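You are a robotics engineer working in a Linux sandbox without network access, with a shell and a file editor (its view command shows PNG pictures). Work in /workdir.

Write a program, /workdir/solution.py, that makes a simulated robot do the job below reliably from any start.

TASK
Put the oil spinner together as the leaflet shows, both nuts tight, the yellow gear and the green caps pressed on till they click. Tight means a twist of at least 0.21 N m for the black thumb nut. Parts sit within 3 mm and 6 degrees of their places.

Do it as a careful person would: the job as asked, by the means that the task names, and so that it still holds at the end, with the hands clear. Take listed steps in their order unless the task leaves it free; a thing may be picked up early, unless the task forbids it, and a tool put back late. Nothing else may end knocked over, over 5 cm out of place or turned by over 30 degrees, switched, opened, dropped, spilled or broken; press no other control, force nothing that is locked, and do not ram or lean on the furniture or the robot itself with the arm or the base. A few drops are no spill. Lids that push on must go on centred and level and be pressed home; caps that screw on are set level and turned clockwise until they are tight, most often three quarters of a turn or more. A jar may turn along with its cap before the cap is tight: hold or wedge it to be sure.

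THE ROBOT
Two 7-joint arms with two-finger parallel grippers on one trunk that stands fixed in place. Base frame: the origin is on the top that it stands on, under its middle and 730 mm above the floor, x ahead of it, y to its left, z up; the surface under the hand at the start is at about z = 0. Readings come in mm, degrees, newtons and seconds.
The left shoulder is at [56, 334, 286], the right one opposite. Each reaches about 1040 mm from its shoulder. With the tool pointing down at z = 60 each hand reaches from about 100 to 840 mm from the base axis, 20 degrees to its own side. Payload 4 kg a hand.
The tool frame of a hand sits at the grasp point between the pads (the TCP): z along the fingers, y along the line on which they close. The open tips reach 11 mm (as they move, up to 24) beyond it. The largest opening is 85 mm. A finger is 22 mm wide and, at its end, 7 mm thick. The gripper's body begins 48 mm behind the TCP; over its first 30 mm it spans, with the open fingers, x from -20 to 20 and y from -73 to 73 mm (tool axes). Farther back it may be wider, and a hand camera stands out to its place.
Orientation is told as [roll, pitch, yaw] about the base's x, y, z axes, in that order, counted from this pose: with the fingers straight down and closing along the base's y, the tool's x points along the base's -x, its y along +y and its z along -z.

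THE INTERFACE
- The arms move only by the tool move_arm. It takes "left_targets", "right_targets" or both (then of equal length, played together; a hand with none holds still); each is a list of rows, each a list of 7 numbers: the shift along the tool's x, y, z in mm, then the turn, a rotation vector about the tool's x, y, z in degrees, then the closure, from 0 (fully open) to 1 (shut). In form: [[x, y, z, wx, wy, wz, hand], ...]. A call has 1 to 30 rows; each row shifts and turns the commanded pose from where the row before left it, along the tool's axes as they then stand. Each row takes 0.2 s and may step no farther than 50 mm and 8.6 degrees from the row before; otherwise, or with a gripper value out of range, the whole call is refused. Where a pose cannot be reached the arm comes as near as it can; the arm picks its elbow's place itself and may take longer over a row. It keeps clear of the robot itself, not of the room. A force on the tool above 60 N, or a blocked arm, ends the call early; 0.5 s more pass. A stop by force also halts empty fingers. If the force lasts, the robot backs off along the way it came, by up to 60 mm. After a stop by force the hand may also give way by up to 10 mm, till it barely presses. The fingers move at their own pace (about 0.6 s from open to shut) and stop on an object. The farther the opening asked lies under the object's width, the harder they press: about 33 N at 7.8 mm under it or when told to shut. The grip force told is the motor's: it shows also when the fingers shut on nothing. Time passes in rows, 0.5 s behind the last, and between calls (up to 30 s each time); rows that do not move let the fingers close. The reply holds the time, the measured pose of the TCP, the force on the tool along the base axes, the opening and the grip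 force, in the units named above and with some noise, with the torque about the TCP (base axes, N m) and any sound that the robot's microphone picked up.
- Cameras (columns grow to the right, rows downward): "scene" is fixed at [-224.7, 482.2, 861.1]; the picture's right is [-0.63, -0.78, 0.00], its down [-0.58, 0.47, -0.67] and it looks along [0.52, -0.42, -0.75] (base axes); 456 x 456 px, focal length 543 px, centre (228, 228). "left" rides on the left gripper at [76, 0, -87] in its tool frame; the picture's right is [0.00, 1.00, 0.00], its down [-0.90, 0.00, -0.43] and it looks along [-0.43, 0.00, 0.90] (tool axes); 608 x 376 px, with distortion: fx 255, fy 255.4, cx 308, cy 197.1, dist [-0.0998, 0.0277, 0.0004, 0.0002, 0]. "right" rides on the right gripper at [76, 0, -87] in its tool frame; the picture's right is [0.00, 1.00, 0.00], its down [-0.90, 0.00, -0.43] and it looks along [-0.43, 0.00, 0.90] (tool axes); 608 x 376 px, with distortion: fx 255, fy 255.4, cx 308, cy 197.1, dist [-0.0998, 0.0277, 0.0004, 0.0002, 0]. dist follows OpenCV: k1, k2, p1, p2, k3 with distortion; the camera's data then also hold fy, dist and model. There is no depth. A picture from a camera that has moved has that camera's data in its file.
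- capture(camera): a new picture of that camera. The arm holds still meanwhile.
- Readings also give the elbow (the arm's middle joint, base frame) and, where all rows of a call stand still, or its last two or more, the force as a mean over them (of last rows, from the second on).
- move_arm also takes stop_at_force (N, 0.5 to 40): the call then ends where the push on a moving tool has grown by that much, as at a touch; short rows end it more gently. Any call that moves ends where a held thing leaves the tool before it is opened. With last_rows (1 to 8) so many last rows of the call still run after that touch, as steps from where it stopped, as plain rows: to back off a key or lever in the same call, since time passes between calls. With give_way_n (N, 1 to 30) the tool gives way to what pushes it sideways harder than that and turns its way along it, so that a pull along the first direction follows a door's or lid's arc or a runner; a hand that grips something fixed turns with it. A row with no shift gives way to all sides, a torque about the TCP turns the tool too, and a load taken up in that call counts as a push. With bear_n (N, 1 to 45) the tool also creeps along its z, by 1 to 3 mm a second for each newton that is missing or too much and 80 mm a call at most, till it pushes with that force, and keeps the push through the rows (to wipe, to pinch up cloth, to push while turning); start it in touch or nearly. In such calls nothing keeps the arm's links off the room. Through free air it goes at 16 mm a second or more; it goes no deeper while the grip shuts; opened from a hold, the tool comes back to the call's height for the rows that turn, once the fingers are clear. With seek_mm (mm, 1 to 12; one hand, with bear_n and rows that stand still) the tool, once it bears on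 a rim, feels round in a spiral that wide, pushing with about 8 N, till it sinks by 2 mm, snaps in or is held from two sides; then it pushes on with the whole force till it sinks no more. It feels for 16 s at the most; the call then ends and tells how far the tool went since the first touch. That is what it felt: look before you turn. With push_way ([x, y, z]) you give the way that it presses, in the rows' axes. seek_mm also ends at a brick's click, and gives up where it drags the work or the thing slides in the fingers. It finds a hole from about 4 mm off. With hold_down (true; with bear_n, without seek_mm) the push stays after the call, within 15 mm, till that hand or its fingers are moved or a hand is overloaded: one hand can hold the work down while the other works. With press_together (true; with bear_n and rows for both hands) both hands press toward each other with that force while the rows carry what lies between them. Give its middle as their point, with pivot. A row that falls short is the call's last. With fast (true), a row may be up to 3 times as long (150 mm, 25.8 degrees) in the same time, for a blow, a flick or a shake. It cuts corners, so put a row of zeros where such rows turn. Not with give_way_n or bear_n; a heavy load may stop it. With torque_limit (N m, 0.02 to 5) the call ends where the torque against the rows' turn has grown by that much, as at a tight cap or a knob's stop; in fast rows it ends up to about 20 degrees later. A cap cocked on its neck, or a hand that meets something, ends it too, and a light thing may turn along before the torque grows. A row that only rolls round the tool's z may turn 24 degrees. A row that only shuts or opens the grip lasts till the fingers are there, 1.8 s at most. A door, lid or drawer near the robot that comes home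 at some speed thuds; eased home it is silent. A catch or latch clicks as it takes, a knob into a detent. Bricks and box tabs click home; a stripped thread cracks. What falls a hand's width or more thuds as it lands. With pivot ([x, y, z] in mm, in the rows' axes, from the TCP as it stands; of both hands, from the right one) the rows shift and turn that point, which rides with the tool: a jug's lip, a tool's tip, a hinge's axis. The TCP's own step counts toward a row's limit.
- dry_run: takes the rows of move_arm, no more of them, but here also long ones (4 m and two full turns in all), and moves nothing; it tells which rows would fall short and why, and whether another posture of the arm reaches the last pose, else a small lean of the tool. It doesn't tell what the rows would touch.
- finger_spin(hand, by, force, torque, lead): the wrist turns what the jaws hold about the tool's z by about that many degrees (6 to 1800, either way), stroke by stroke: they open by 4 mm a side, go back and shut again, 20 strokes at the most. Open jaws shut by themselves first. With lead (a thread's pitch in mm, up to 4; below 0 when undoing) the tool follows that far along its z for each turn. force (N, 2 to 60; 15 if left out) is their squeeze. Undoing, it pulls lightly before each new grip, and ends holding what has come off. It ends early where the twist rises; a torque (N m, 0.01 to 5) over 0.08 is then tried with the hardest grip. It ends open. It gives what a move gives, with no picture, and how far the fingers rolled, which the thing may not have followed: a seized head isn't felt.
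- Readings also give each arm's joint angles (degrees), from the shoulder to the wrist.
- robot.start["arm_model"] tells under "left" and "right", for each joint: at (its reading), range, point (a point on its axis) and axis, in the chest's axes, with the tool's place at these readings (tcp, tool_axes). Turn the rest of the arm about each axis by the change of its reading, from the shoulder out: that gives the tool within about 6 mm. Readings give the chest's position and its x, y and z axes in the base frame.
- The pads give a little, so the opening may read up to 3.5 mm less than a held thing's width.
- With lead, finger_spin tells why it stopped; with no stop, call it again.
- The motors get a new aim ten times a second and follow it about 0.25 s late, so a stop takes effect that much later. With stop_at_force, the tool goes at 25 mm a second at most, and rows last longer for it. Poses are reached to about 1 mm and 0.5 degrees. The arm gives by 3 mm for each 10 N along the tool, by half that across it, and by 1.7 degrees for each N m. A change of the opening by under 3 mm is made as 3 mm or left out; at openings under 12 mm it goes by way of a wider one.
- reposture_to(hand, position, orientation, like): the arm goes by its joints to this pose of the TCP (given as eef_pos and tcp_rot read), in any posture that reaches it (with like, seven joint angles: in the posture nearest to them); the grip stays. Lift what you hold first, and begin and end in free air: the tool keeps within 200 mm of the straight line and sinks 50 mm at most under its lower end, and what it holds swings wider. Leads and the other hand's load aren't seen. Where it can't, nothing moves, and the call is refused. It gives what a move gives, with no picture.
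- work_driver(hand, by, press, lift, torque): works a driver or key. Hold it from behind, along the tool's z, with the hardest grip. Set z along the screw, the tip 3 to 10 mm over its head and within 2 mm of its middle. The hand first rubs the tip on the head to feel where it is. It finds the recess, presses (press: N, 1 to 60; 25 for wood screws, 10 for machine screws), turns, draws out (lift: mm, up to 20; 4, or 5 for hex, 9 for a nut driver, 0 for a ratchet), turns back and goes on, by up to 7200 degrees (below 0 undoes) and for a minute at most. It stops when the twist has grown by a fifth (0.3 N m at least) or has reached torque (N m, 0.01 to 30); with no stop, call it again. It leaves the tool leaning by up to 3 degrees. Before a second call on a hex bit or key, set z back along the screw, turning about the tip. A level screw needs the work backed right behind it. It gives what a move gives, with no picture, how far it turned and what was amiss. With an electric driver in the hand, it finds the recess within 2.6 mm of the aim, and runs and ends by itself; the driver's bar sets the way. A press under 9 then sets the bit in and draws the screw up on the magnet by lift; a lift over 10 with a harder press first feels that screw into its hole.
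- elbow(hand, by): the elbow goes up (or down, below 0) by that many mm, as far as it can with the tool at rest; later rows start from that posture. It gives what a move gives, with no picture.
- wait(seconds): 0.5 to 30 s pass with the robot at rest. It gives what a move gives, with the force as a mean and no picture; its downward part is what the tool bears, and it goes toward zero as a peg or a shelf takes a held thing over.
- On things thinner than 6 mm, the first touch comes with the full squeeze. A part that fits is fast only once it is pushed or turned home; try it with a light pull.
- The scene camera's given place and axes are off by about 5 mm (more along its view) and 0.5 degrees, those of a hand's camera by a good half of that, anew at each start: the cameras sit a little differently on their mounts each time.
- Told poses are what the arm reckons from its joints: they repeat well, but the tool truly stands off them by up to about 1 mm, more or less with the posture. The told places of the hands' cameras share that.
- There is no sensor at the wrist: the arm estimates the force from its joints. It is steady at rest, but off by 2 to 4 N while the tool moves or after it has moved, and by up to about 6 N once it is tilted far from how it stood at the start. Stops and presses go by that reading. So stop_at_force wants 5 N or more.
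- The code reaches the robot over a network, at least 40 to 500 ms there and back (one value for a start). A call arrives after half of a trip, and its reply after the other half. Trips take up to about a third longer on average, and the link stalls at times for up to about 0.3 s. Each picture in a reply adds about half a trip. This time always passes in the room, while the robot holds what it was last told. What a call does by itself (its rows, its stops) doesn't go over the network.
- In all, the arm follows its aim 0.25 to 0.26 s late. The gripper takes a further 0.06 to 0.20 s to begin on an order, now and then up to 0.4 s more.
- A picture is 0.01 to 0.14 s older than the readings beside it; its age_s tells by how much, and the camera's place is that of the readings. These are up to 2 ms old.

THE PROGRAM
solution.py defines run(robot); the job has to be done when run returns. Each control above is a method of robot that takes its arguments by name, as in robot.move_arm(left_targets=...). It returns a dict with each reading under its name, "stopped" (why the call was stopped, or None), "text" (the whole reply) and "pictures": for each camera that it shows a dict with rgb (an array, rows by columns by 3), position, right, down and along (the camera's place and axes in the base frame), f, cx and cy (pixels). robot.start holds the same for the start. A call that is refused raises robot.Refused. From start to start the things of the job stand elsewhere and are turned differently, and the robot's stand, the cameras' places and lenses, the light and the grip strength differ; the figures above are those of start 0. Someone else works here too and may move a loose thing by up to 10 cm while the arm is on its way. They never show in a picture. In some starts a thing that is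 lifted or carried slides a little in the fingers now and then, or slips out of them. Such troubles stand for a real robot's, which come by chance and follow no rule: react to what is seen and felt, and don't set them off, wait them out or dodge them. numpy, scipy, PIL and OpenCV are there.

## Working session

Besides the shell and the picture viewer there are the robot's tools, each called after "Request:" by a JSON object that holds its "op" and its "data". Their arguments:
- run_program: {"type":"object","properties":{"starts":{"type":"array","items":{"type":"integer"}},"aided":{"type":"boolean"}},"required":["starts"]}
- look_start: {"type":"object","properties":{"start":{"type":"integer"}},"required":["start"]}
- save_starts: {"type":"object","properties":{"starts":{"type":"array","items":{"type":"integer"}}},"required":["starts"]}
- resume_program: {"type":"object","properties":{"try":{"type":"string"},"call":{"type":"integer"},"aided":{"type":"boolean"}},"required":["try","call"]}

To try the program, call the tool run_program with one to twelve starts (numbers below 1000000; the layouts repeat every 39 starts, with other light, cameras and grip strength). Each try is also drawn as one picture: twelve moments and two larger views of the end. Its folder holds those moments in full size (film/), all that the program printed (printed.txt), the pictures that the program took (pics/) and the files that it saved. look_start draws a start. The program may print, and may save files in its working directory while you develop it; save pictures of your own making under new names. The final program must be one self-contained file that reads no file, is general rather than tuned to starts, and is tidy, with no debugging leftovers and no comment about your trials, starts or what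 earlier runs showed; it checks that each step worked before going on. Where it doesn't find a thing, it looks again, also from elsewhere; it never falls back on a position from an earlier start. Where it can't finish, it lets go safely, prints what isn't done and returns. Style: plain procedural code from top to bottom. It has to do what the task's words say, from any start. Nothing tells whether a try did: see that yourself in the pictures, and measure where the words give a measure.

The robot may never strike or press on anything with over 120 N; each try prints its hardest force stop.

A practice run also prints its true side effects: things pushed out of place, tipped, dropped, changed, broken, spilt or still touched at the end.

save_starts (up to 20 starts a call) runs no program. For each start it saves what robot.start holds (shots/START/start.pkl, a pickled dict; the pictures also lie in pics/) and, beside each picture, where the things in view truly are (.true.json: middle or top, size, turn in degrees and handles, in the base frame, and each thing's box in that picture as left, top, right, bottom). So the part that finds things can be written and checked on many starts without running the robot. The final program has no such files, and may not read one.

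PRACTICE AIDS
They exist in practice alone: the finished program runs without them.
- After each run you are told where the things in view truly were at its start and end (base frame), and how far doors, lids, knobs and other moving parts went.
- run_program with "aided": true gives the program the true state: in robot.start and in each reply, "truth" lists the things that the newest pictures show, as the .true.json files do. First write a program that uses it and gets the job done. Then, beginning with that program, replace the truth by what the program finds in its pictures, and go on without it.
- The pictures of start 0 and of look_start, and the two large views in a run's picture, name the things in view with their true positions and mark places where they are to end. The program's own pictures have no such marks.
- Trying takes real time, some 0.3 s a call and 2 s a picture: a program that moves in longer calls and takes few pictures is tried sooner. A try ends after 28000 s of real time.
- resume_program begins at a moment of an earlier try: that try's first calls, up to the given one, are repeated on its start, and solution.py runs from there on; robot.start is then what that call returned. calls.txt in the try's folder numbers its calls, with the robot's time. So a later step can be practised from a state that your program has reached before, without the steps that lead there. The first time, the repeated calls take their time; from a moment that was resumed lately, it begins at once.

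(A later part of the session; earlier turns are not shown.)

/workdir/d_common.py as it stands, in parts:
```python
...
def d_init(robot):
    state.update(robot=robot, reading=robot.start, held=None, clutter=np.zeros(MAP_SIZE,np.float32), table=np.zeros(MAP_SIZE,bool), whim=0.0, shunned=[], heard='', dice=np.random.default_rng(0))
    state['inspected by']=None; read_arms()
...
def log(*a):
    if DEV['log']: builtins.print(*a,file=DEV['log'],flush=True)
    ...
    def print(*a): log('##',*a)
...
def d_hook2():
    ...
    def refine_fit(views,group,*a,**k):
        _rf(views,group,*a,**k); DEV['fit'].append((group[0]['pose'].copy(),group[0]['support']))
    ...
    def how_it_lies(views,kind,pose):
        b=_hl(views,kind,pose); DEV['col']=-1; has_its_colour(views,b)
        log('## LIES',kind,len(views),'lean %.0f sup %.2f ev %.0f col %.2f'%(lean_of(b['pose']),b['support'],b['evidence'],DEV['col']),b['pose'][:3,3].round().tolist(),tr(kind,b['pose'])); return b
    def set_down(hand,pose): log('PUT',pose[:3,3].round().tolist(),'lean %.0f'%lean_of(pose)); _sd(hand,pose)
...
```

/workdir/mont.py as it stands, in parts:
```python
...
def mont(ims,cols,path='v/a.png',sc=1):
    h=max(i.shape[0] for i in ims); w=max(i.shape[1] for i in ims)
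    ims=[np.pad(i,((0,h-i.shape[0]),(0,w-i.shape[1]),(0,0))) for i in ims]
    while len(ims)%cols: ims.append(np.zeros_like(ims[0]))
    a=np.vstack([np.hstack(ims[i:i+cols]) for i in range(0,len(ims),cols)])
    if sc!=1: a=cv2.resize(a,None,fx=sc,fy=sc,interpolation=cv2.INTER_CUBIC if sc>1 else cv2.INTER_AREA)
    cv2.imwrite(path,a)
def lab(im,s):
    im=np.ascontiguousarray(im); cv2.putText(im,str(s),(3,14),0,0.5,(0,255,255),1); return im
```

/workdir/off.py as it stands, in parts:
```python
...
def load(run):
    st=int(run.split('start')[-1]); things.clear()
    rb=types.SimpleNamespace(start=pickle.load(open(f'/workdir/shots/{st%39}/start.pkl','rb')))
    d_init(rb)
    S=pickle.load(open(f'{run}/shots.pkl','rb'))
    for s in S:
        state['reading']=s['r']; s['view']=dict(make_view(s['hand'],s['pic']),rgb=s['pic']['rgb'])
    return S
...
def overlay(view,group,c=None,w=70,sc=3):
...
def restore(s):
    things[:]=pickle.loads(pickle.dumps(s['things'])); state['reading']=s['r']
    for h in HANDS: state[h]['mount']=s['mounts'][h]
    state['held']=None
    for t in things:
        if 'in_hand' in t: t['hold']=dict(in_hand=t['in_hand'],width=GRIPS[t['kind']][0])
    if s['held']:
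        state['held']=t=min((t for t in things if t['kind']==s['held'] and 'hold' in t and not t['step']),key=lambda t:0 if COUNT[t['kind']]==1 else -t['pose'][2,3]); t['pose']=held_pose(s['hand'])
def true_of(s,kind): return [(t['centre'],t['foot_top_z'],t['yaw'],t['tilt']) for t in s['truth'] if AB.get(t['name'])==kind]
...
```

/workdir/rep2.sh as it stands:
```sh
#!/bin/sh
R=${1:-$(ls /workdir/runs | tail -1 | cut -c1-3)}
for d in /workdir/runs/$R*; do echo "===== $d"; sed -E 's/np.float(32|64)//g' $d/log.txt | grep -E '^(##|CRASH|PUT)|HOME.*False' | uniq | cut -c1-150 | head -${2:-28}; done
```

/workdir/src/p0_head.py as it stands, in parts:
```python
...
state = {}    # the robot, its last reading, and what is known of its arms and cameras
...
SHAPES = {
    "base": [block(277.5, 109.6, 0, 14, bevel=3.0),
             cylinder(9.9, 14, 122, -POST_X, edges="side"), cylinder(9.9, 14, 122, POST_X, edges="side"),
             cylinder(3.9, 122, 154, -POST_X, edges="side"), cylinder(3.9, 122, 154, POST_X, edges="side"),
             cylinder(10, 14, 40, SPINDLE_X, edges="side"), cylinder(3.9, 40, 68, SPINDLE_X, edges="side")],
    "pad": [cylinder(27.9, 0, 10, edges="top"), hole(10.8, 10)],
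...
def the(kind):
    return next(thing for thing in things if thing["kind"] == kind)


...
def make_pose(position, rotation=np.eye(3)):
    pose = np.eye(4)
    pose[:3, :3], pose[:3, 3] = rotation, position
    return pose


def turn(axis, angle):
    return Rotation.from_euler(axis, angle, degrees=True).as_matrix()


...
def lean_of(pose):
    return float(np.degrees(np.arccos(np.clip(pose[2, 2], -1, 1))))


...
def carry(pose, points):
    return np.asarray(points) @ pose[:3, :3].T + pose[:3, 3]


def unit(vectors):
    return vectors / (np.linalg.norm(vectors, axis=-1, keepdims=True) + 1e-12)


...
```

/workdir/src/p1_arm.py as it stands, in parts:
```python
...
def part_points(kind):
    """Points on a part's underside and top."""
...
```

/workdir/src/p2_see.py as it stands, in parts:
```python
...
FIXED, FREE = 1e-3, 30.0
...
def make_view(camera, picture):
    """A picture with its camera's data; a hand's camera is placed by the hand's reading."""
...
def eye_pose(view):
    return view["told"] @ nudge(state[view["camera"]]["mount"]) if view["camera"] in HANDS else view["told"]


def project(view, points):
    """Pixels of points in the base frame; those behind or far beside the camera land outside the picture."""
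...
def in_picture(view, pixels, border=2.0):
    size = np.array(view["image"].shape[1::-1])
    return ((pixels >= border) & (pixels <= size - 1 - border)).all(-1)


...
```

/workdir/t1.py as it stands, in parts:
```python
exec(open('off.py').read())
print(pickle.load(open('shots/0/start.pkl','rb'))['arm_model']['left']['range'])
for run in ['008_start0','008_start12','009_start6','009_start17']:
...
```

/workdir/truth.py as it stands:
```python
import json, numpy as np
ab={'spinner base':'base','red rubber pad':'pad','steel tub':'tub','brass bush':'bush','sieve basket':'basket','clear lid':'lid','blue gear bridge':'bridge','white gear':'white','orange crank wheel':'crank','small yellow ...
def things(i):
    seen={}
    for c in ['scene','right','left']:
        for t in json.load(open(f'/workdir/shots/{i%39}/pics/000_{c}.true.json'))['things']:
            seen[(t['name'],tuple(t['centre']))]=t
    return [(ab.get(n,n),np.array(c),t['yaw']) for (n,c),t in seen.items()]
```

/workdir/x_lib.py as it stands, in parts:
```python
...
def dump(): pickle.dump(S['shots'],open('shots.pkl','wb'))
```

```bash
cd /workdir; ./rep2.sh 040 14 | cut -c1-150; ls runs/040_start215; cat mont.py
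```

```text
===== /workdir/runs/040_start215
PUT [564.0, 396.0, 0.0] lean 0
## steel tub: FORCED DROP tub at [285.  47. 137.], 23 from its seat
   HOME tub False 0.0 [((0.13), [0.4, 0.6, -0.4]), ((0.13), [0.8, 0.5, 4.7]), ((0.13), [0.4, 1.3, 13.2])] col 0.32 [([236.0, 30.0], -11.0, 117.0, 32)]
## LIES tub 3 lean 90 sup 0.27 ev -34 col -1.00 [414.0, 297.0, 74.0] [([236.0, 30.0], -11.0, 117.0, 32)]
## LIES tub 3 lean 90 sup 0.21 ev -45 col -1.00 [424.0, -195.0, 71.0] [([236.0, 30.0], -11.0, 117.0, 32)]
## LIES tub 3 lean 87 sup 0.47 ev 11 col -1.00 [417.0, -210.0, 79.0] [([236.0, 30.0], -11.0, 117.0, 32)]
## steel tub: the steel tub is not where it was
## steel tub: the right hand did not arrive (out of reach)
## LIES tub 3 lean 90 sup 0.17 ev -80 col -1.00 [481.0, -322.0, 81.0] [([236.0, 30.0], -11.0, 117.0, 32)]
## LIES tub 3 lean 90 sup 0.19 ev -90 col -1.00 [637.0, -210.0, 70.0] [([236.0, 30.0], -11.0, 117.0, 32)]
## LIES tub 2 lean 90 sup 0.30 ev -34 col -1.00 [620.0, -498.0, 71.0] [([236.0, 30.0], -11.0, 117.0, 32)]
## LIES tub 3 lean 90 sup 0.24 ev -40 col -1.00 [416.0, 345.0, 73.0] [([236.0, 30.0], -11.0, 117.0, 32)]
## LIES tub 3 lean 35 sup 0.21 ev -85 col -1.00 [424.0, -236.0, 51.0] [([236.0, 30.0], -11.0, 117.0, 32)]
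## LIES tub 3 lean 90 sup 0.24 ev -55 col -1.00 [215.0, 46.0, 71.0] [([217.0, 42.0], -4.0, 111.0, 11)]
===== /workdir/runs/040_start216
PUT [252.0, -60.0, 0.0] lean 0
## LIES bridge 3 lean 0 sup 0.67 ev 185 col 0.93 [252.0, -60.0, 0.0] [([253.0, -60.0], 0.0, 121.0, 0)]
## steel tub: FORCED DROP tub at [265. 331. 170.], 49 from its seat
   HOME tub False 0.0 [((0.16), [-0.1, 0.2, -1.6]), ((0.15), [-0.5, -0.0, 6.1]), ((0.15), [-0.1, -0.3, 12.8])] col 0.28 [([324.0, 315.0], -3.0, 110.0,
## LIES tub 3 lean 90 sup 0.30 ev -26 col -1.00 [330.0, 487.0, 74.0] [([324.0, 315.0], -3.0, 110.0, 32)]
## LIES tub 3 lean 90 sup 0.23 ev -44 col -1.00 [368.0, 315.0, 71.0] [([324.0, 316.0], -3.0, 111.0, 32)]
## LIES tub 3 lean 90 sup 0.25 ev -65 col -1.00 [517.0, 361.0, 70.0] [([324.0, 316.0], -3.0, 111.0, 32)]
## LIES tub 3 lean 90 sup 0.27 ev -32 col -1.00 [330.0, 460.0, 73.0] [([324.0, 316.0], -3.0, 111.0, 32)]
## LIES tub 3 lean 90 sup 0.24 ev -41 col -1.00 [420.0, -31.0, 80.0] [([324.0, 316.0], -3.0, 111.0, 32)]
## LIES tub 3 lean 90 sup 0.25 ev -65 col -1.00 [531.0, 393.0, 71.0] [([324.0, 316.0], -3.0, 111.0, 32)]
## LIES tub 3 lean 90 sup 0.26 ev -35 col -1.00 [386.0, 326.0, 71.0] [([324.0, 316.0], -3.0, 111.0, 32)]
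## steel tub: the steel tub cannot be found
   HOME tub False -0.0 [((0.16), [-0.2, 0.1, -1.1]), ((0.15), [-0.0, -0.3, 6.8]), ((0.15), [-0.3, 0.4, 12.0])] col 0.27 [([324.0, 316.0], -3.0, 111.0,
## LIES tub 3 lean 90 sup 0.31 ev -24 col -1.00 [330.0, 487.0, 74.0] [([324.0, 316.0], -3.0, 111.0, 32)]
===== /workdir/runs/040_start217
PUT [444.0, 180.0, 0.0] lean 0
## steel tub: FORCED DROP tub at [293. 316. 171.], 78 from its seat
PUT [180.0, 588.0, 0.0] lean 0
## LIES tub 3 lean 0 sup 0.63 ev 100 col -1.00 [179.0, 591.0, 0.0] [([179.0, 591.0], 0.0, 41.0, 0)]
## sieve basket: FORCED DROP basket at [367. 255. 113.], 67 from its seat
PUT [420.0, 420.0, 0.0] lean 0
## LIES basket 3 lean 0 sup 0.58 ev 85 col -1.00 [419.0, 421.0, 0.0] [([420.0, 421.0], 0.0, -151.0, 0)]
## lid: FORCED DROP lid at [341. 206. 165.], 51 from its seat
   HOME lid False 0.0 [((0.55), [1.5, -0.2, -6.9]), ((0.39), [-0.1, 2.1, 0.8]), ((0.24), [-0.3, -0.2, 11.0])] col 0.41 [([395.0, 189.0], -16.0, 21.0, 
## LIES lid 3 lean 36 sup 0.43 ev -1 col -1.00 [290.0, 242.0, 95.0] [([395.0, 189.0], -16.0, 21.0, 50)]
## lid: the lid is not where it was
   HOME lid False 95.4 [((0.58), [1.1, -0.1, -7.1]), ((0.35), [-0.2, 1.9, 1.0]), ((0.25), [-0.7, -0.4, 12.3])] col 0.32 [([395.0, 189.0], -16.0, 21.0,
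## LIES lid 3 lean 35 sup 0.42 ev -4 col -1.00 [288.0, 239.0, 94.0] [([395.0, 189.0], -16.0, 21.0, 50)]
## lid: the lid is not where it was
===== /workdir/runs/040_start218
PUT [204.0, -84.0, 0.0] lean 0
## steel tub: FORCED DROP tub at [264. 296. 170.], 60 from its seat
   HOME tub False 0.0 [((0.12), [-0.1, -0.1, -1.3]), ((0.11), [-0.0, 0.1, 6.0]), ((0.11), [-0.6, 1.4, 13.5])] col 0.07 [([438.0, 492.0], -11.0, -86.0,
## LIES tub 3 lean 90 sup 0.23 ev -42 col -1.00 [480.0, 510.0, 71.0] [([438.0, 492.0], -11.0, -86.0, 24)]
## LIES tub 3 lean 90 sup 0.15 ev -59 col -1.00 [338.0, 512.0, 73.0] [([438.0, 492.0], -11.0, -86.0, 24)]
## LIES tub 3 lean 90 sup 0.27 ev -87 col -1.00 [493.0, 338.0, 72.0] [([438.0, 492.0], -11.0, -86.0, 24)]
## LIES tub 3 lean 90 sup 0.23 ev -43 col -1.00 [428.0, 490.0, 71.0] [([437.0, 490.0], -10.0, -91.0, 24)]
## LIES tub 3 lean 90 sup 0.17 ev -90 col -1.00 [463.0, -77.0, 81.0] [([437.0, 490.0], -10.0, -91.0, 24)]
## LIES tub 3 lean 90 sup 0.19 ev -54 col -1.00 [333.0, 488.0, 74.0] [([437.0, 490.0], -10.0, -91.0, 24)]
## LIES tub 3 lean 90 sup 0.34 ev -47 col -1.00 [489.0, -467.0, 71.0] [([437.0, 490.0], -10.0, -91.0, 24)]
## steel tub: the steel tub cannot be found
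   HOME tub False 0.0 [((0.12), [-0.3, 0.2, -0.9]), ((0.11), [-0.2, 0.4, 6.2]), ((0.1), [-0.4, 1.0, 13.9])] col 0.07 [([437.0, 490.0], -10.0, -91.0, 2
## LIES tub 3 lean 90 sup 0.20 ev -55 col -1.00 [490.0, 474.0, 71.0] [([442.0, 488.0], -8.0, -92.0, 23)]
## LIES tub 3 lean 90 sup 0.17 ev -54 col -1.00 [338.0, 504.0, 73.0] [([442.0, 488.0], -8.0, -92.0, 23)]
===== /workdir/runs/040_start219
PUT [300.0, -204.0, 0.0] lean 0
## steel tub: FORCED DROP tub at [352. 272. 172.], 68 from its seat
   HOME tub False 0.0 [((0.11), [-0.5, 0.0, -1.9]), ((0.11), [0.0, 0.0, 6.1]), ((0.11), [0.0, 0.7, 11.5])] col 0.04 [([379.0, 290.0], -5.0, -133.0, 9)
## LIES tub 3 lean 12 sup 0.50 ev 32 col -1.00 [373.0, 291.0, 12.0] [([379.0, 290.0], -5.0, -133.0, 9)]
PUT [300.0, 492.0, 0.0] lean 0
## LIES tub 3 lean 0 sup 0.65 ev 110 col -1.00 [302.0, 494.0, 0.0] [([303.0, 495.0], 0.0, -80.0, 0)]
## sieve basket: FORCED DROP basket at [344. 264. 138.], 58 from its seat
   HOME basket False 0.0 [((0.3), [0.5, -0.4, -1.0]), ((0.3), [0.1, -0.4, 5.4]), ((0.3), [-0.3, 0.2, 12.7])] col 0.90 [([343.0, 263.0], 98.0, 34.0, 0)
## LIES basket 3 lean 90 sup 0.27 ev -67 col -1.00 [510.0, 71.0, 56.0] [([343.0, 263.0], 98.0, 34.0, 0)]
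## LIES basket 3 lean 90 sup 0.27 ev -63 col -1.00 [539.0, 412.0, 55.0] [([343.0, 263.0], 98.0, 34.0, 0)]
## LIES basket 3 lean 90 sup 0.25 ev -71 col -1.00 [598.0, -331.0, 55.0] [([343.0, 263.0], 98.0, 34.0, 0)]
## LIES basket 3 lean 136 sup 0.24 ev -58 col -1.00 [538.0, 62.0, 75.0] [([343.0, 263.0], 98.0, 34.0, 0)]
## LIES basket 3 lean 136 sup 0.17 ev -94 col -1.00 [494.0, -51.0, 85.0] [([343.0, 263.0], 98.0, 34.0, 0)]
## sieve basket: the sieve basket cannot be found
===== /workdir/runs/040_start220
## steel tub: FORCED DROP tub at [191.  63. 170.], 57 from its seat
   HOME tub False 0.0 [((0.12), [0.2, 0.7, -0.6]), ((0.11), [-0.5, 0.3, 6.4]), ((0.13), [-0.0, -0.7, 14.5])] col 0.07 [([245.0, 52.0], -1.0, -94.0, 13
## LIES tub 3 lean 13 sup 0.50 ev 28 col -1.00 [238.0, 54.0, 17.0] [([245.0, 52.0], -1.0, -94.0, 13)]
PUT [612.0, -324.0, 0.0] lean 0
## LIES tub 3 lean 0 sup 0.64 ev 102 col -1.00 [610.0, -324.0, 0.0] [([610.0, -324.0], 0.0, -99.0, 0)]
## sieve basket: FORCED DROP basket at [216.  21. 115.], 50 from its seat
PUT [444.0, 252.0, 0.0] lean 0
## LIES basket 3 lean 0 sup 0.59 ev 92 col -1.00 [442.0, 253.0, 0.0] [([443.0, 254.0], 0.0, 130.0, 0)]
## lid: FORCED DROP lid at [183.   6. 167.], 16 from its seat
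   HOME lid False 0.0 [((0.29), [1.1, -0.2, -7.0]), ((0.3), [3.0, -0.4, 0.9]), ((0.19), [1.5, 0.2, 10.4])] col 0.29 [([187.0, 6.0], 77.0, -32.0, 36)]
## LIES lid 3 lean 0 sup 0.24 ev -94 col -1.00 [571.0, 174.0, 0.0] [([187.0, 6.0], 77.0, -32.0, 36)]
## lid: the right hand did not arrive (stopped in row 1 (right hand): the force on the tool passed its limit at 72 N (the readings are from after the 
   HOME lid False 53.0 [((0.37), [0.7, -0.1, -6.4]), ((0.3), [0.3, -2.0, -1.3]), ((0.17), [0.2, -0.9, 12.0])] col 0.43 [([183.0, 9.0], 69.0, -38.0, 48
## LIES lid 3 lean 0 sup 0.25 ev -91 col -1.00 [594.0, -139.0, 0.0] [([183.0, 9.0], 69.0, -38.0, 48)]
calls.txt
film
film.png
log.txt
pics
printed.txt
shots.pkl
solution.py
import pickle,sys,cv2,numpy as np
def mont(ims,cols,path='v/a.png',sc=1):
    h=max(i.shape[0] for i in ims); w=max(i.shape[1] for i in ims)
    ims=[np.pad(i,((0,h-i.shape[0]),(0,w-i.shape[1]),(0,0))) for i in ims]
    while len(ims)%cols: ims.append(np.zeros_like(ims[0]))
    a=np.vstack([np.hstack(ims[i:i+cols]) for i in range(0,len(ims),cols)])
    if sc!=1: a=cv2.resize(a,None,fx=sc,fy=sc,interpolation=cv2.INTER_CUBIC if sc>1 else cv2.INTER_AREA)
    cv2.imwrite(path,a)
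def lab(im,s):
    im=np.ascontiguousarray(im); cv2.putText(im,str(s),(3,14),0,0.5,(0,255,255),1); return im
```

```bash
cd /workdir; cat > t19.py <<'EOF'
from off import *
import re
cases=[]
for run in sorted(glob.glob('runs/038*')+glob.glob('runs/039*')+glob.glob('runs/040*')):
    L=open(run+'/log.txt').read().split('\n'); n=0; drops=[]
    for l in L:
        m=re.match(r'(\d+) t',l)
        if m: n=int(m.group(1))
        m=re.search(r'FORCED DROP (tub|basket|lid) at \[(.*?)\], (\d+)',l)
        if m: drops.append((n,m.group(1),m.group(2),m.group(3)))
    if not drops: continue
    S=pickle.load(open(run+'/shots.pkl','rb'))
    for n,k,at,far in drops:
        nx=[s for s in S if s['n']>n][:8]
        vs=[s for s in nx if s['tag']=='views_from' and abs(s['r'][s['hand']+'_eef_pos'][2]-280)<3][:3]
        print(run,n,k,at,far,[(s['n'],round(s['r'][s['hand']+'_eef_pos'][2])) for s in nx],true_of(vs[0],k) if vs else None)
        if vs: cases.append(dict(run=run,kind=k,shots=vs))
pickle.dump(cases,open('v/cases.pkl','wb'))
EOF
python3 t19.py
```

```text
runs/038_start203 152 tub 404. 181. 168. 186 [(157, 279), (161, 280), (166, 280), (169, 146), (173, 147), (178, 146), (182, 215), (187, 215)] [([403.0, 193.0, 50.0], [9.0, 91.0], 112.0, 2)]
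runs/038_start203 335 basket 465. 321.  32. 325 [(342, 280), (346, 280), (351, 280), (354, 160), (359, 160), (365, 160), (369, 215), (376, 215)] [([469.0, 395.0, 50.0], [0.0, 100.0], -133.0, 0)]
runs/038_start203 468 lid 343. -81. 101. 183 [(473, 280), (477, 280), (482, 280), (485, 86), (490, 86), (496, 86), (499, 215), (505, 214)] [([343.0, -81.0, 13.0], [0.0, 26.0], 26.0, 0)]
runs/038_start204 188 tub 280. 614.  85. 2 [(194, 215), (199, 215), (202, 215), (208, 215), (214, 79), (224, 56), (234, 76), (247, 57)] None
runs/038_start204 288 basket 367. 802. 122. 205 [(293, 280), (298, 280), (305, 280), (308, 160), (312, 160), (318, 160), (321, 216), (326, 216)] [([361.0, 804.0, 56.0], [0.0, 112.0], 55.0, 7)]
runs/038_start204 385 lid 370. 504. 170. 143 [(390, 280), (394, 280), (399, 280), (403, 86), (408, 85), (413, 86), (417, 95), (430, 76)] [([370.0, 503.0, 22.0], [-5.0, 49.0], -69.0, 8)]
runs/038_start205 175 tub 283. 186. 170. 18 [(183, 148), (187, 148), (193, 148), (198, 267), (201, 216), (206, 214), (209, 216), (214, 215)] None
runs/038_start205 318 basket 518. 381. 148. 321 [(323, 279), (328, 280), (333, 280), (336, 161), (340, 160), (346, 160), (350, 215), (355, 215)] [([489.0, 414.0, 50.0], [0.0, 100.0], -133.0, 0)]
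runs/038_start205 409 lid 302. 144. 165. 34 [(414, 216), (419, 215), (422, 280), (426, 280), (430, 280), (433, 321), (438, 320), (442, 305)] [([319.0, 127.0, 117.0], [42.0, 191.0], 94.0, 41)]
runs/038_start206 230 tub 202. 413. 121. 112 [(235, 280), (238, 280), (244, 280), (247, 205), (251, 204), (254, 204), (258, 140), (271, 120)] [([188.0, 404.0, 45.0], [0.0, 90.0], -93.0, 7)]
runs/038_start206 391 basket 297. 356.  94. 1 [(396, 214), (400, 215), (403, 215), (407, 215), (411, 87), (424, 66), (433, 279), (437, 280)] [([298.0, 355.0, 100.0], [50.0, 150.0], 101.0, 0)]
runs/038_start206 428 lid 383. 270. 144. 121 [(433, 279), (437, 280), (442, 280), (445, 86), (451, 85), (457, 86), (462, 94), (475, 74)] [([401.0, 259.0, 21.0], [-4.0, 45.0], -61.0, 7)]
runs/038_start207 204 tub 223. 799.  35. 159 [(209, 281), (213, 280), (219, 280), (222, 134), (226, 134), (232, 134), (235, 216), (240, 215)] [([222.0, 798.0, 37.0], [0.0, 74.0], 8.0, 0)]
runs/038_start207 358 basket 178. 646.  86. 2 [(363, 215), (368, 215), (371, 214), (376, 215), (380, 86), (393, 66), (402, 280), (406, 280)] [([179.0, 645.0, 100.0], [50.0, 150.0], -76.0, 0)]
runs/038_start207 397 lid 318. 589. 169. 149 [(402, 280), (406, 280), (411, 281), (414, 86), (420, 86), (426, 86), (433, 93), (446, 74)] [([326.0, 609.0, 20.0], [-4.0, 45.0], -124.0, 7)]
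runs/038_start208 371 tub 206. 125.  85. 1 [(376, 215), (381, 215), (384, 215), (389, 215), (396, 215), (403, 215), (406, 77), (419, 56)] None
runs/038_start208 472 basket 293. 160. 115. 93 [(479, 280), (483, 279), (488, 280), (491, 160), (495, 160), (501, 160), (505, 216), (510, 215)] [([399.0, 396.0, 50.0], [0.0, 100.0], 80.0, 0)]
runs/038_start208 570 lid 323. -46. 127. 208 [(575, 280), (581, 280), (586, 280), (589, 86), (593, 86), (599, 86), (605, 94), (618, 75)] [([324.0, -49.0, 21.0], [-2.0, 45.0], -88.0, 7)]
runs/040_start215 217 tub 285.  47. 137. 23 [(223, 215), (229, 214), (232, 280), (238, 280), (242, 280), (248, 137), (252, 137), (258, 137)] [([236.0, 30.0, 67.0], [-11.0, 145.0], 117.0, 32)]
runs/040_start215 867 basket 345.  94. 169. 54 [(872, 215), (877, 215), (880, 280), (884, 280), (888, 280), (894, 170), (901, 170), (905, 170)] [([344.0, 96.0, 148.0], [98.0, 198.0], 152.0, 0)]
runs/040_start216 220 tub 265. 331. 170. 49 [(225, 214), (229, 215), (233, 280), (236, 280), (240, 280), (243, 137), (249, 137), (255, 137)] [([324.0, 315.0, 68.0], [-3.0, 139.0], 110.0, 32)]
runs/040_start217 196 tub 293. 316. 171. 78 [(203, 280), (207, 280), (211, 280), (214, 134), (219, 134), (223, 134), (226, 214), (230, 215)] [([179.0, 591.0, 37.0], [0.0, 74.0], 41.0, 0)]
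runs/040_start217 345 basket 367. 255. 113. 67 [(352, 279), (356, 280), (361, 280), (364, 160), (368, 160), (374, 160), (378, 215), (382, 216)] [([420.0, 421.0, 50.0], [0.0, 100.0], -151.0, 0)]
runs/040_start217 440 lid 341. 206. 165. 51 [(445, 214), (449, 215), (452, 280), (456, 280), (460, 280), (463, 139), (468, 139), (472, 140)] [([395.0, 189.0, 70.0], [-16.0, 156.0], 21.0, 50)]
runs/040_start218 216 tub 264. 296. 170. 60 [(222, 216), (227, 215), (230, 280), (233, 280), (238, 280), (241, 134), (245, 134), (253, 134)] [([438.0, 492.0, 62.0], [-11.0, 135.0], -86.0, 24)]
runs/040_start218 1253 basket 261. 240. 114. 15 [(1258, 215), (1263, 215), (1266, 215), (1271, 214), (1278, 216), (1284, 215), (1287, 86), (1300, 66)] None
runs/040_start218 1304 lid 249. 196. 170. 44 [(1312, 216), (1317, 215), (1320, 280), (1324, 280), (1328, 280), (1331, 320), (1336, 320), (1339, 306)] [([250.0, 182.0, 117.0], [44.0, 190.0], 133.0, 40)]
runs/040_start219 219 tub 352. 272. 172. 68 [(224, 215), (228, 215), (231, 281), (235, 280), (239, 280), (242, 134), (248, 134), (252, 135)] [([379.0, 290.0, 47.0], [-5.0, 99.0], -133.0, 9)]
runs/040_start219 378 basket 344. 264. 138. 58 [(383, 216), (387, 215), (390, 281), (394, 280), (398, 280), (401, 229), (409, 230), (413, 230)] [([343.0, 263.0, 148.0], [98.0, 198.0], 34.0, 0)]
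runs/040_start220 161 tub 191.  63. 170. 57 [(166, 214), (171, 215), (174, 280), (179, 280), (183, 280), (186, 135), (191, 134), (198, 134)] [([245.0, 52.0, 52.0], [-1.0, 104.0], -94.0, 13)]
runs/040_start220 360 basket 216.  21. 115. 50 [(367, 280), (371, 280), (376, 280), (379, 160), (383, 161), (388, 159), (392, 214), (398, 214)] [([443.0, 254.0, 50.0], [0.0, 100.0], 130.0, 0)]
runs/040_start220 463 lid 183.   6. 167. 16 [(468, 215), (474, 215), (477, 280), (482, 280), (486, 280), (492, 280), (497, 280), (503, 280)] [([187.0, 6.0, 144.0], [77.0, 211.0], -32.0, 36)]
```

```bash
cd /workdir; cat > t20.py <<'EOF'
from off import *
C=pickle.load(open('v/cases.pkl','rb')); ims=[]
for i,c in enumerate(C):
    t=true_of(c['shots'][0],c['kind'])[0]
    if t[3]>=9 or t[1][0]>60:
        print(i,c['run'],c['kind'],t)
        s=c['shots'][0]; ims.append(lab(s['pic']['rgb'][...,::-1].astype(np.uint8),f"{i} {c['kind']} {t[3]}"))
mont(ims,3,sc=0.9)
EOF
python3 t20.py
```

```text
6 runs/038_start205 lid ([319.0, 127.0, 117.0], [42.0, 191.0], 94.0, 41)
15 runs/040_start215 tub ([236.0, 30.0, 67.0], [-11.0, 145.0], 117.0, 32)
16 runs/040_start215 basket ([344.0, 96.0, 148.0], [98.0, 198.0], 152.0, 0)
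17 runs/040_start216 tub ([324.0, 315.0, 68.0], [-3.0, 139.0], 110.0, 32)
20 runs/040_start217 lid ([395.0, 189.0, 70.0], [-16.0, 156.0], 21.0, 50)
21 runs/040_start218 tub ([438.0, 492.0, 62.0], [-11.0, 135.0], -86.0, 24)
22 runs/040_start218 lid ([250.0, 182.0, 117.0], [44.0, 190.0], 133.0, 40)
23 runs/040_start219 tub ([379.0, 290.0, 47.0], [-5.0, 99.0], -133.0, 9)
24 runs/040_start219 basket ([343.0, 263.0, 148.0], [98.0, 198.0], 34.0, 0)
25 runs/040_start220 tub ([245.0, 52.0, 52.0], [-1.0, 104.0], -94.0, 13)
27 runs/040_start220 lid ([187.0, 6.0, 144.0], [77.0, 211.0], -32.0, 36)
```

View /workdir/v/a.png

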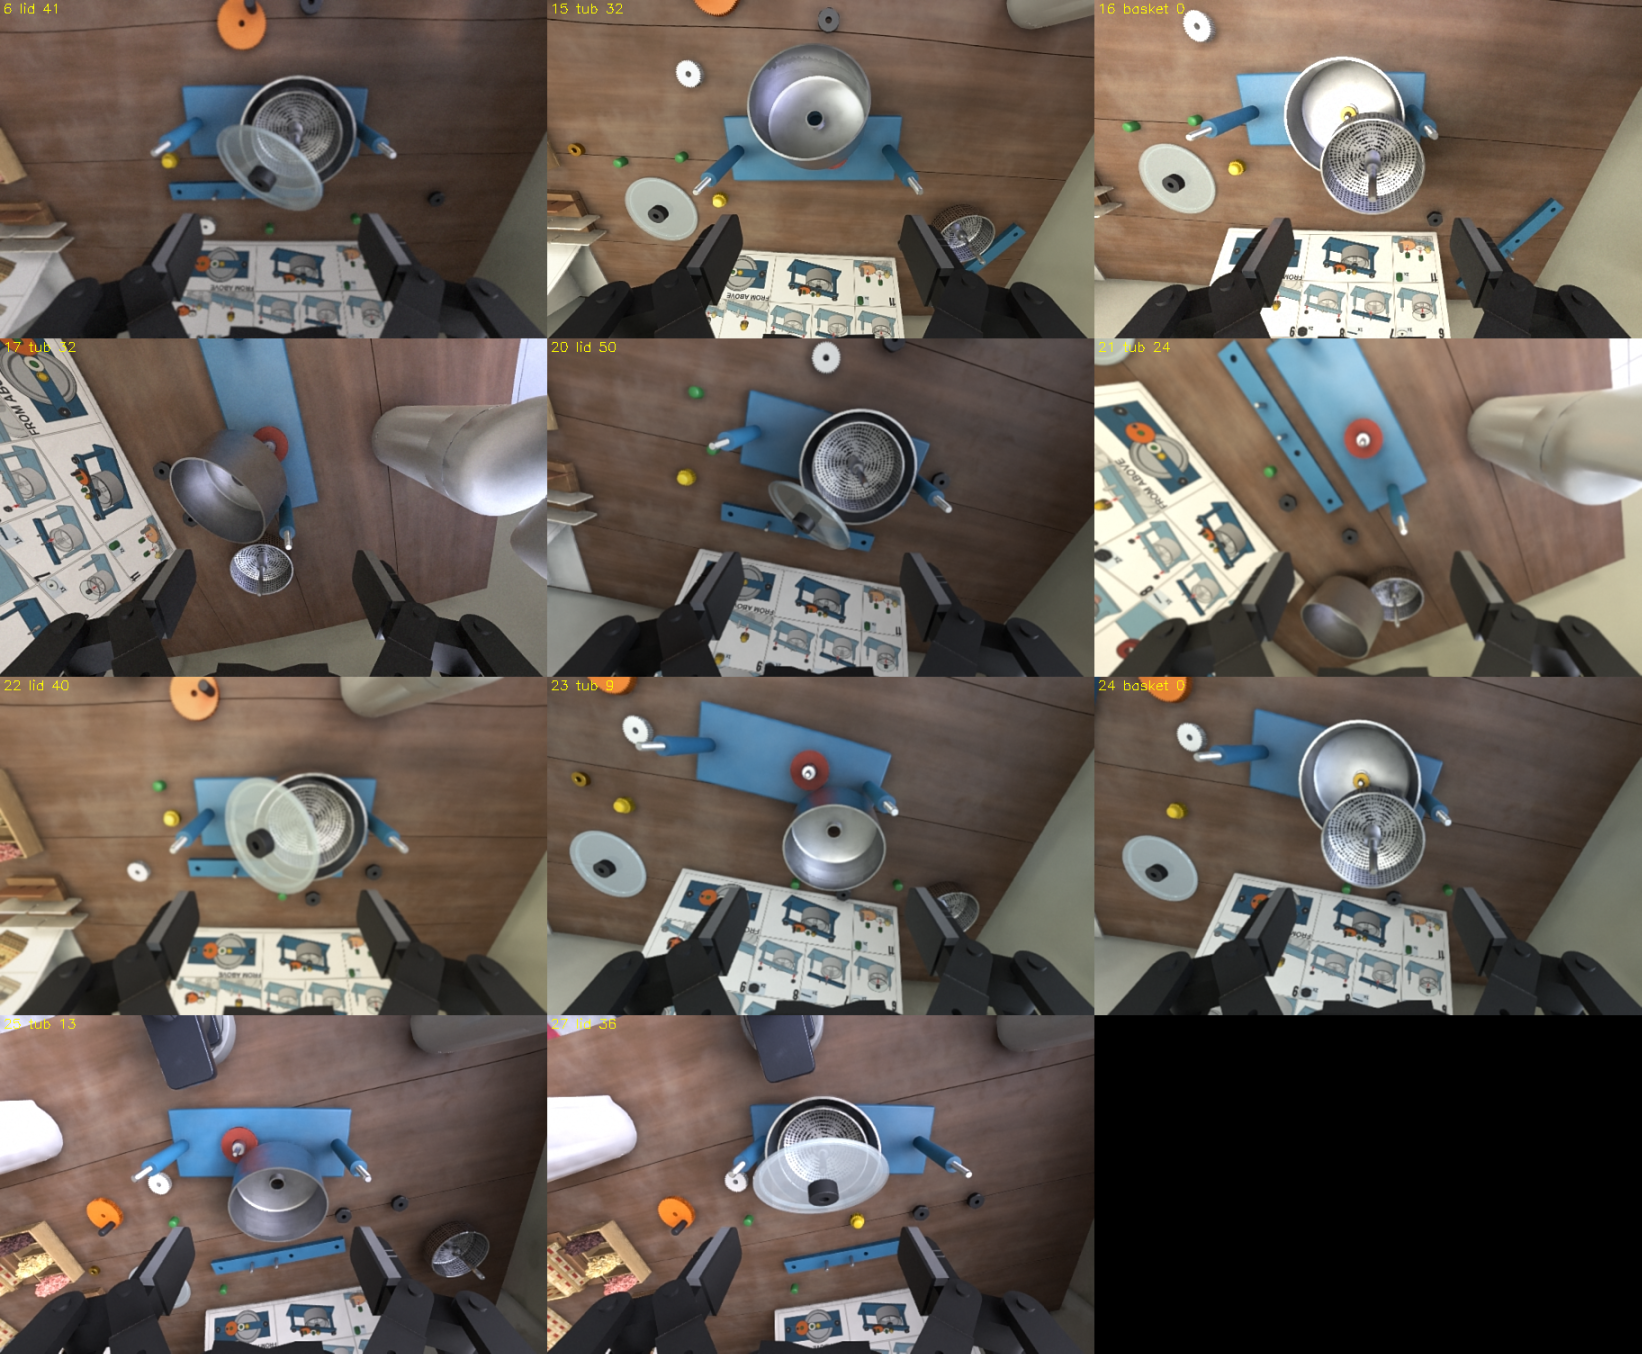

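```bash
cd /workdir; cat > t21.py <<'EOF'
from off import *
import time
def edge_planes(view, points):
    """For points in space: how clear an edge a picture shows there, and the normal of the plane through it and the eye."""
    logs = np.log(view["image"] + 25)
    gx, gy = (cv2.Sobel(logs, -1, *order) / 8 for order in ((1, 0), (0, 1)))
    xx, xy, yy = (cv2.GaussianBlur((a * b).sum(-1), (0, 0), BL) for a, b in ((gx, gx), (gx, gy), (gy, gy)))
    angle, clear = 0.5 * np.arctan2(2 * xy, xx - yy), np.hypot(2 * xy, xx - yy) / (xx + yy + EPS)
    pixels = project(view, points)
    seen = in_picture(view, pixels)
    column, row = np.round(pixels * seen[..., None]).astype(int).T
    eye = eye_pose(view)
    along = np.stack([-np.sin(angle), np.cos(angle), 0 * angle], -1)[row, column] @ eye[:3, :3].T
    return np.where(seen, clear[row, column], 0.3), unit(np.cross(along, points - eye[:3, 3]))

def rim_poses(views, kind, place, count=12):
    radius, top, cell = SHAPES[kind][0]["r"], SHAPES[kind][0]["z1"], 4.0
    rim = int(radius / cell) + 1
    size = np.array([60, 60, 44])
    low = np.append(place[:2] - cell * size[:2] / 2, 10.0)
    points = (np.moveaxis(np.indices(size + 2 * rim), 0, -1).reshape(-1, 3) - rim) * cell + low
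    planes = [[x.astype(np.float32) for x in edge_planes(view, points)] for view in views]
    axes = [turn("z", yaw) @ turn("y", lean) for lean in range(0, 70, 10) for yaw in np.linspace(0, 360, 1 + int(lean * 0.55), endpoint=False)]
    tangents = np.array([turn("z", yaw) @ turn("y", slope)[:, 0] for slope in range(0, 70, 15) for yaw in range(0, 360 if slope else 180, 15 if slope<40 else 30)],np.float32)
    fields = [(80 * sum(clear * np.maximum(0, 1 - (normal @ tangent / SG) ** 2) for clear, normal in planes)).astype(np.uint8).reshape(size + 2 * rim) for tangent in tangents]
    best, which = np.zeros(size, np.uint16), np.zeros(size, int)
    for number, rotation in enumerate(axes):
        score = np.zeros(size, np.uint16)
        for angle in range(0, 360, 12):
            out, along = (rotation @ turn("z", angle)).T[:2]
            i, j, k = np.round(radius * out / cell).astype(int) + rim
            score += fields[abs(tangents @ along).argmax()][i:i + size[0], j:j + size[1], k:k + size[2]]
        which[score > best] = number
        best = np.maximum(best, score)
    poses = []
    for _ in range(count):
        index = np.array(np.unravel_index(best.argmax(), size))
        rotation = axes[which[tuple(index)]]
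        poses.append((best.max()/80/30/len(views),make_pose(low + cell * index - top * rotation[:, 2], rotation)))
        best[tuple(slice(max(i - 3, 0), i + 4) for i in index)] = 0
    return poses
BL,EPS,SG=[float(x) for x in sys.argv[1:4]]
C=pickle.load(open('v/cases.pkl','rb')); ims=[]
d_init(types.SimpleNamespace(start=pickle.load(open('shots/0/start.pkl','rb'))))
for i,c in enumerate(C):
    k=c['kind']; t=true_of(c['shots'][0],k)[0]
    if not(t[3]>=7 or t[1][0]>60): continue
    V=[]
    for s in c['shots']:
        state['reading']=s['r']; V.append(dict(make_view(s['hand'],s['pic']),rgb=s['pic']['rgb']))
    restore(c['shots'][0]); th=the(k)
    t0=time.time(); P=rim_poses(V,k,th['pose'][:3,3]); t1=time.time(); out=[]
    for sc,p in P:
        tr=dict(kind=k,pose=p,trial=True)
        refine_fit(V,[tr],np.array([FREE,FREE,FREE,8,8,FIXED]),widths=(4,3,2,1.5,1,1)); tr['sc']=sc; out.append(tr)
    H=part_points(k)[:,2].max()
    def err(tr): return np.linalg.norm(carry(tr['pose'],[0,0,H/2])-t[0])
    b=max(out,key=lambda x:x['evidence'])
    print(i,k,t[3],'%.1fs %.1fs'%(t1-t0,time.time()-t1),'BEST err %.0f lean %.0f sup %.2f'%(err(b),lean_of(b['pose']),b['support']),[(round(x['sc'],2),round(err(x)),round(x['support'],2)) for x in out[:6]])
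    ims.append(lab(overlay(V[0],[b],w=110,sc=1.5) if 0 else overlay(V[0],[b],w=100,sc=2),i))
mont(ims,4)
EOF
python3 t21.py 1.5 0.001 0.3 | sed -E 's/np.float(32|64)//g; s/[()]//g'
```

```text
3 basket 7 0.8s 1.0s BEST err 1 lean 7 sup 0.67 [0.87, 3, 0.64, 0.73, 1, 0.67, 0.68, 20, 0.5, 0.64, 44, 0.5, 0.46, 181, 0.25, 0.46, 91, 0.28]
4 lid 8 1.0s 0.9s BEST err 1 lean 8 sup 0.81 [0.87, 1, 0.81, 0.79, 1, 0.81, 0.72, 165, 0.59, 0.62, 162, 0.44, 0.55, 1, 0.81, 0.54, 11, 0.43]
6 lid 41 0.9s 0.9s BEST err 1 lean 39 sup 0.63 [0.74, 1, 0.63, 0.71, 62, 0.41, 0.65, 70, 0.46, 0.62, 63, 0.42, 0.56, 82, 0.29, 0.55, 1, 0.63]
7 tub 7 0.9s 0.9s BEST err 1 lean 6 sup 0.68 [0.85, 1, 0.68, 0.49, 1, 0.65, 0.48, 5, 0.62, 0.46, 1, 0.66, 0.46, 2, 0.52, 0.45, 71, 0.46]
9 lid 7 1.0s 0.9s BEST err 1 lean 7 sup 0.85 [0.87, 1, 0.85, 0.78, 161, 0.58, 0.7, 1, 0.85, 0.69, 135, 0.36, 0.66, 117, 0.35, 0.66, 154, 0.38]
12 lid 7 1.0s 0.9s BEST err 1 lean 6 sup 0.83 [0.87, 1, 0.83, 0.68, 1, 0.83, 0.52, 93, 0.25, 0.52, 11, 0.41, 0.51, 1, 0.83, 0.5, 7, 0.47]
14 lid 7 0.9s 0.9s BEST err 1 lean 7 sup 0.80 [0.87, 1, 0.8, 0.68, 1, 0.8, 0.54, 1, 0.61, 0.53, 9, 0.41, 0.51, 6, 0.42, 0.49, 1, 0.8]
15 tub 32 0.9s 0.9s BEST err 2 lean 32 sup 0.58 [0.68, 2, 0.58, 0.63, 138, 0.42, 0.61, 113, 0.41, 0.6, 139, 0.42, 0.58, 113, 0.41, 0.58, 67, 0.52]
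16 basket 0 0.7s 0.9s BEST err 3 lean 0 sup 0.60 [0.8, 3, 0.6, 0.56, 18, 0.47, 0.5, 3, 0.49, 0.47, 67, 0.38, 0.46, 81, 0.32, 0.44, 78, 0.34]
17 tub 32 0.9s 0.9s BEST err 1 lean 32 sup 0.64 [0.78, 1, 0.63, 0.57, 1, 0.64, 0.55, 1, 0.64, 0.5, 69, 0.5, 0.42, 69, 0.49, 0.42, 26, 0.39]
20 lid 50 0.9s 0.9s BEST err 1 lean 50 sup 0.58 [0.81, 110, 0.55, 0.73, 106, 0.52, 0.67, 111, 0.54, 0.66, 1, 0.58, 0.62, 103, 0.41, 0.59, 117, 0.45]
21 tub 24 0.8s 0.9s BEST err 247 lean 58 sup 0.24 [0.44, 269, 0.19, 0.42, 260, 0.19, 0.42, 290, 0.27, 0.41, 264, 0.2, 0.41, 262, 0.29, 0.4, 287, 0.28]
22 lid 40 1.0s 0.9s BEST err 1 lean 38 sup 0.59 [0.69, 60, 0.37, 0.64, 1, 0.59, 0.62, 67, 0.32, 0.58, 61, 0.36, 0.53, 90, 0.33, 0.51, 57, 0.32]
23 tub 9 0.9s 0.9s BEST err 2 lean 8 sup 0.65 [0.89, 2, 0.65, 0.78, 4, 0.64, 0.65, 2, 0.65, 0.63, 65, 0.45, 0.62, 33, 0.4, 0.58, 48, 0.42]
24 basket 0 0.8s 0.9s BEST err 2 lean 1 sup 0.60 [0.83, 2, 0.6, 0.57, 18, 0.45, 0.52, 3, 0.49, 0.49, 83, 0.31, 0.48, 130, 0.26, 0.48, 90, 0.37]
25 tub 13 0.9s 1.0s BEST err 1 lean 12 sup 0.63 [0.83, 1, 0.63, 0.62, 1, 0.63, 0.61, 5, 0.53, 0.55, 35, 0.36, 0.55, 69, 0.5, 0.53, 56, 0.42]
27 lid 36 0.9s 0.9s BEST err 0 lean 35 sup 0.69 [0.75, 0, 0.69, 0.66, 50, 0.41, 0.65, 41, 0.43, 0.62, 12, 0.48, 0.58, 58, 0.43, 0.51, 32, 0.31]
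```

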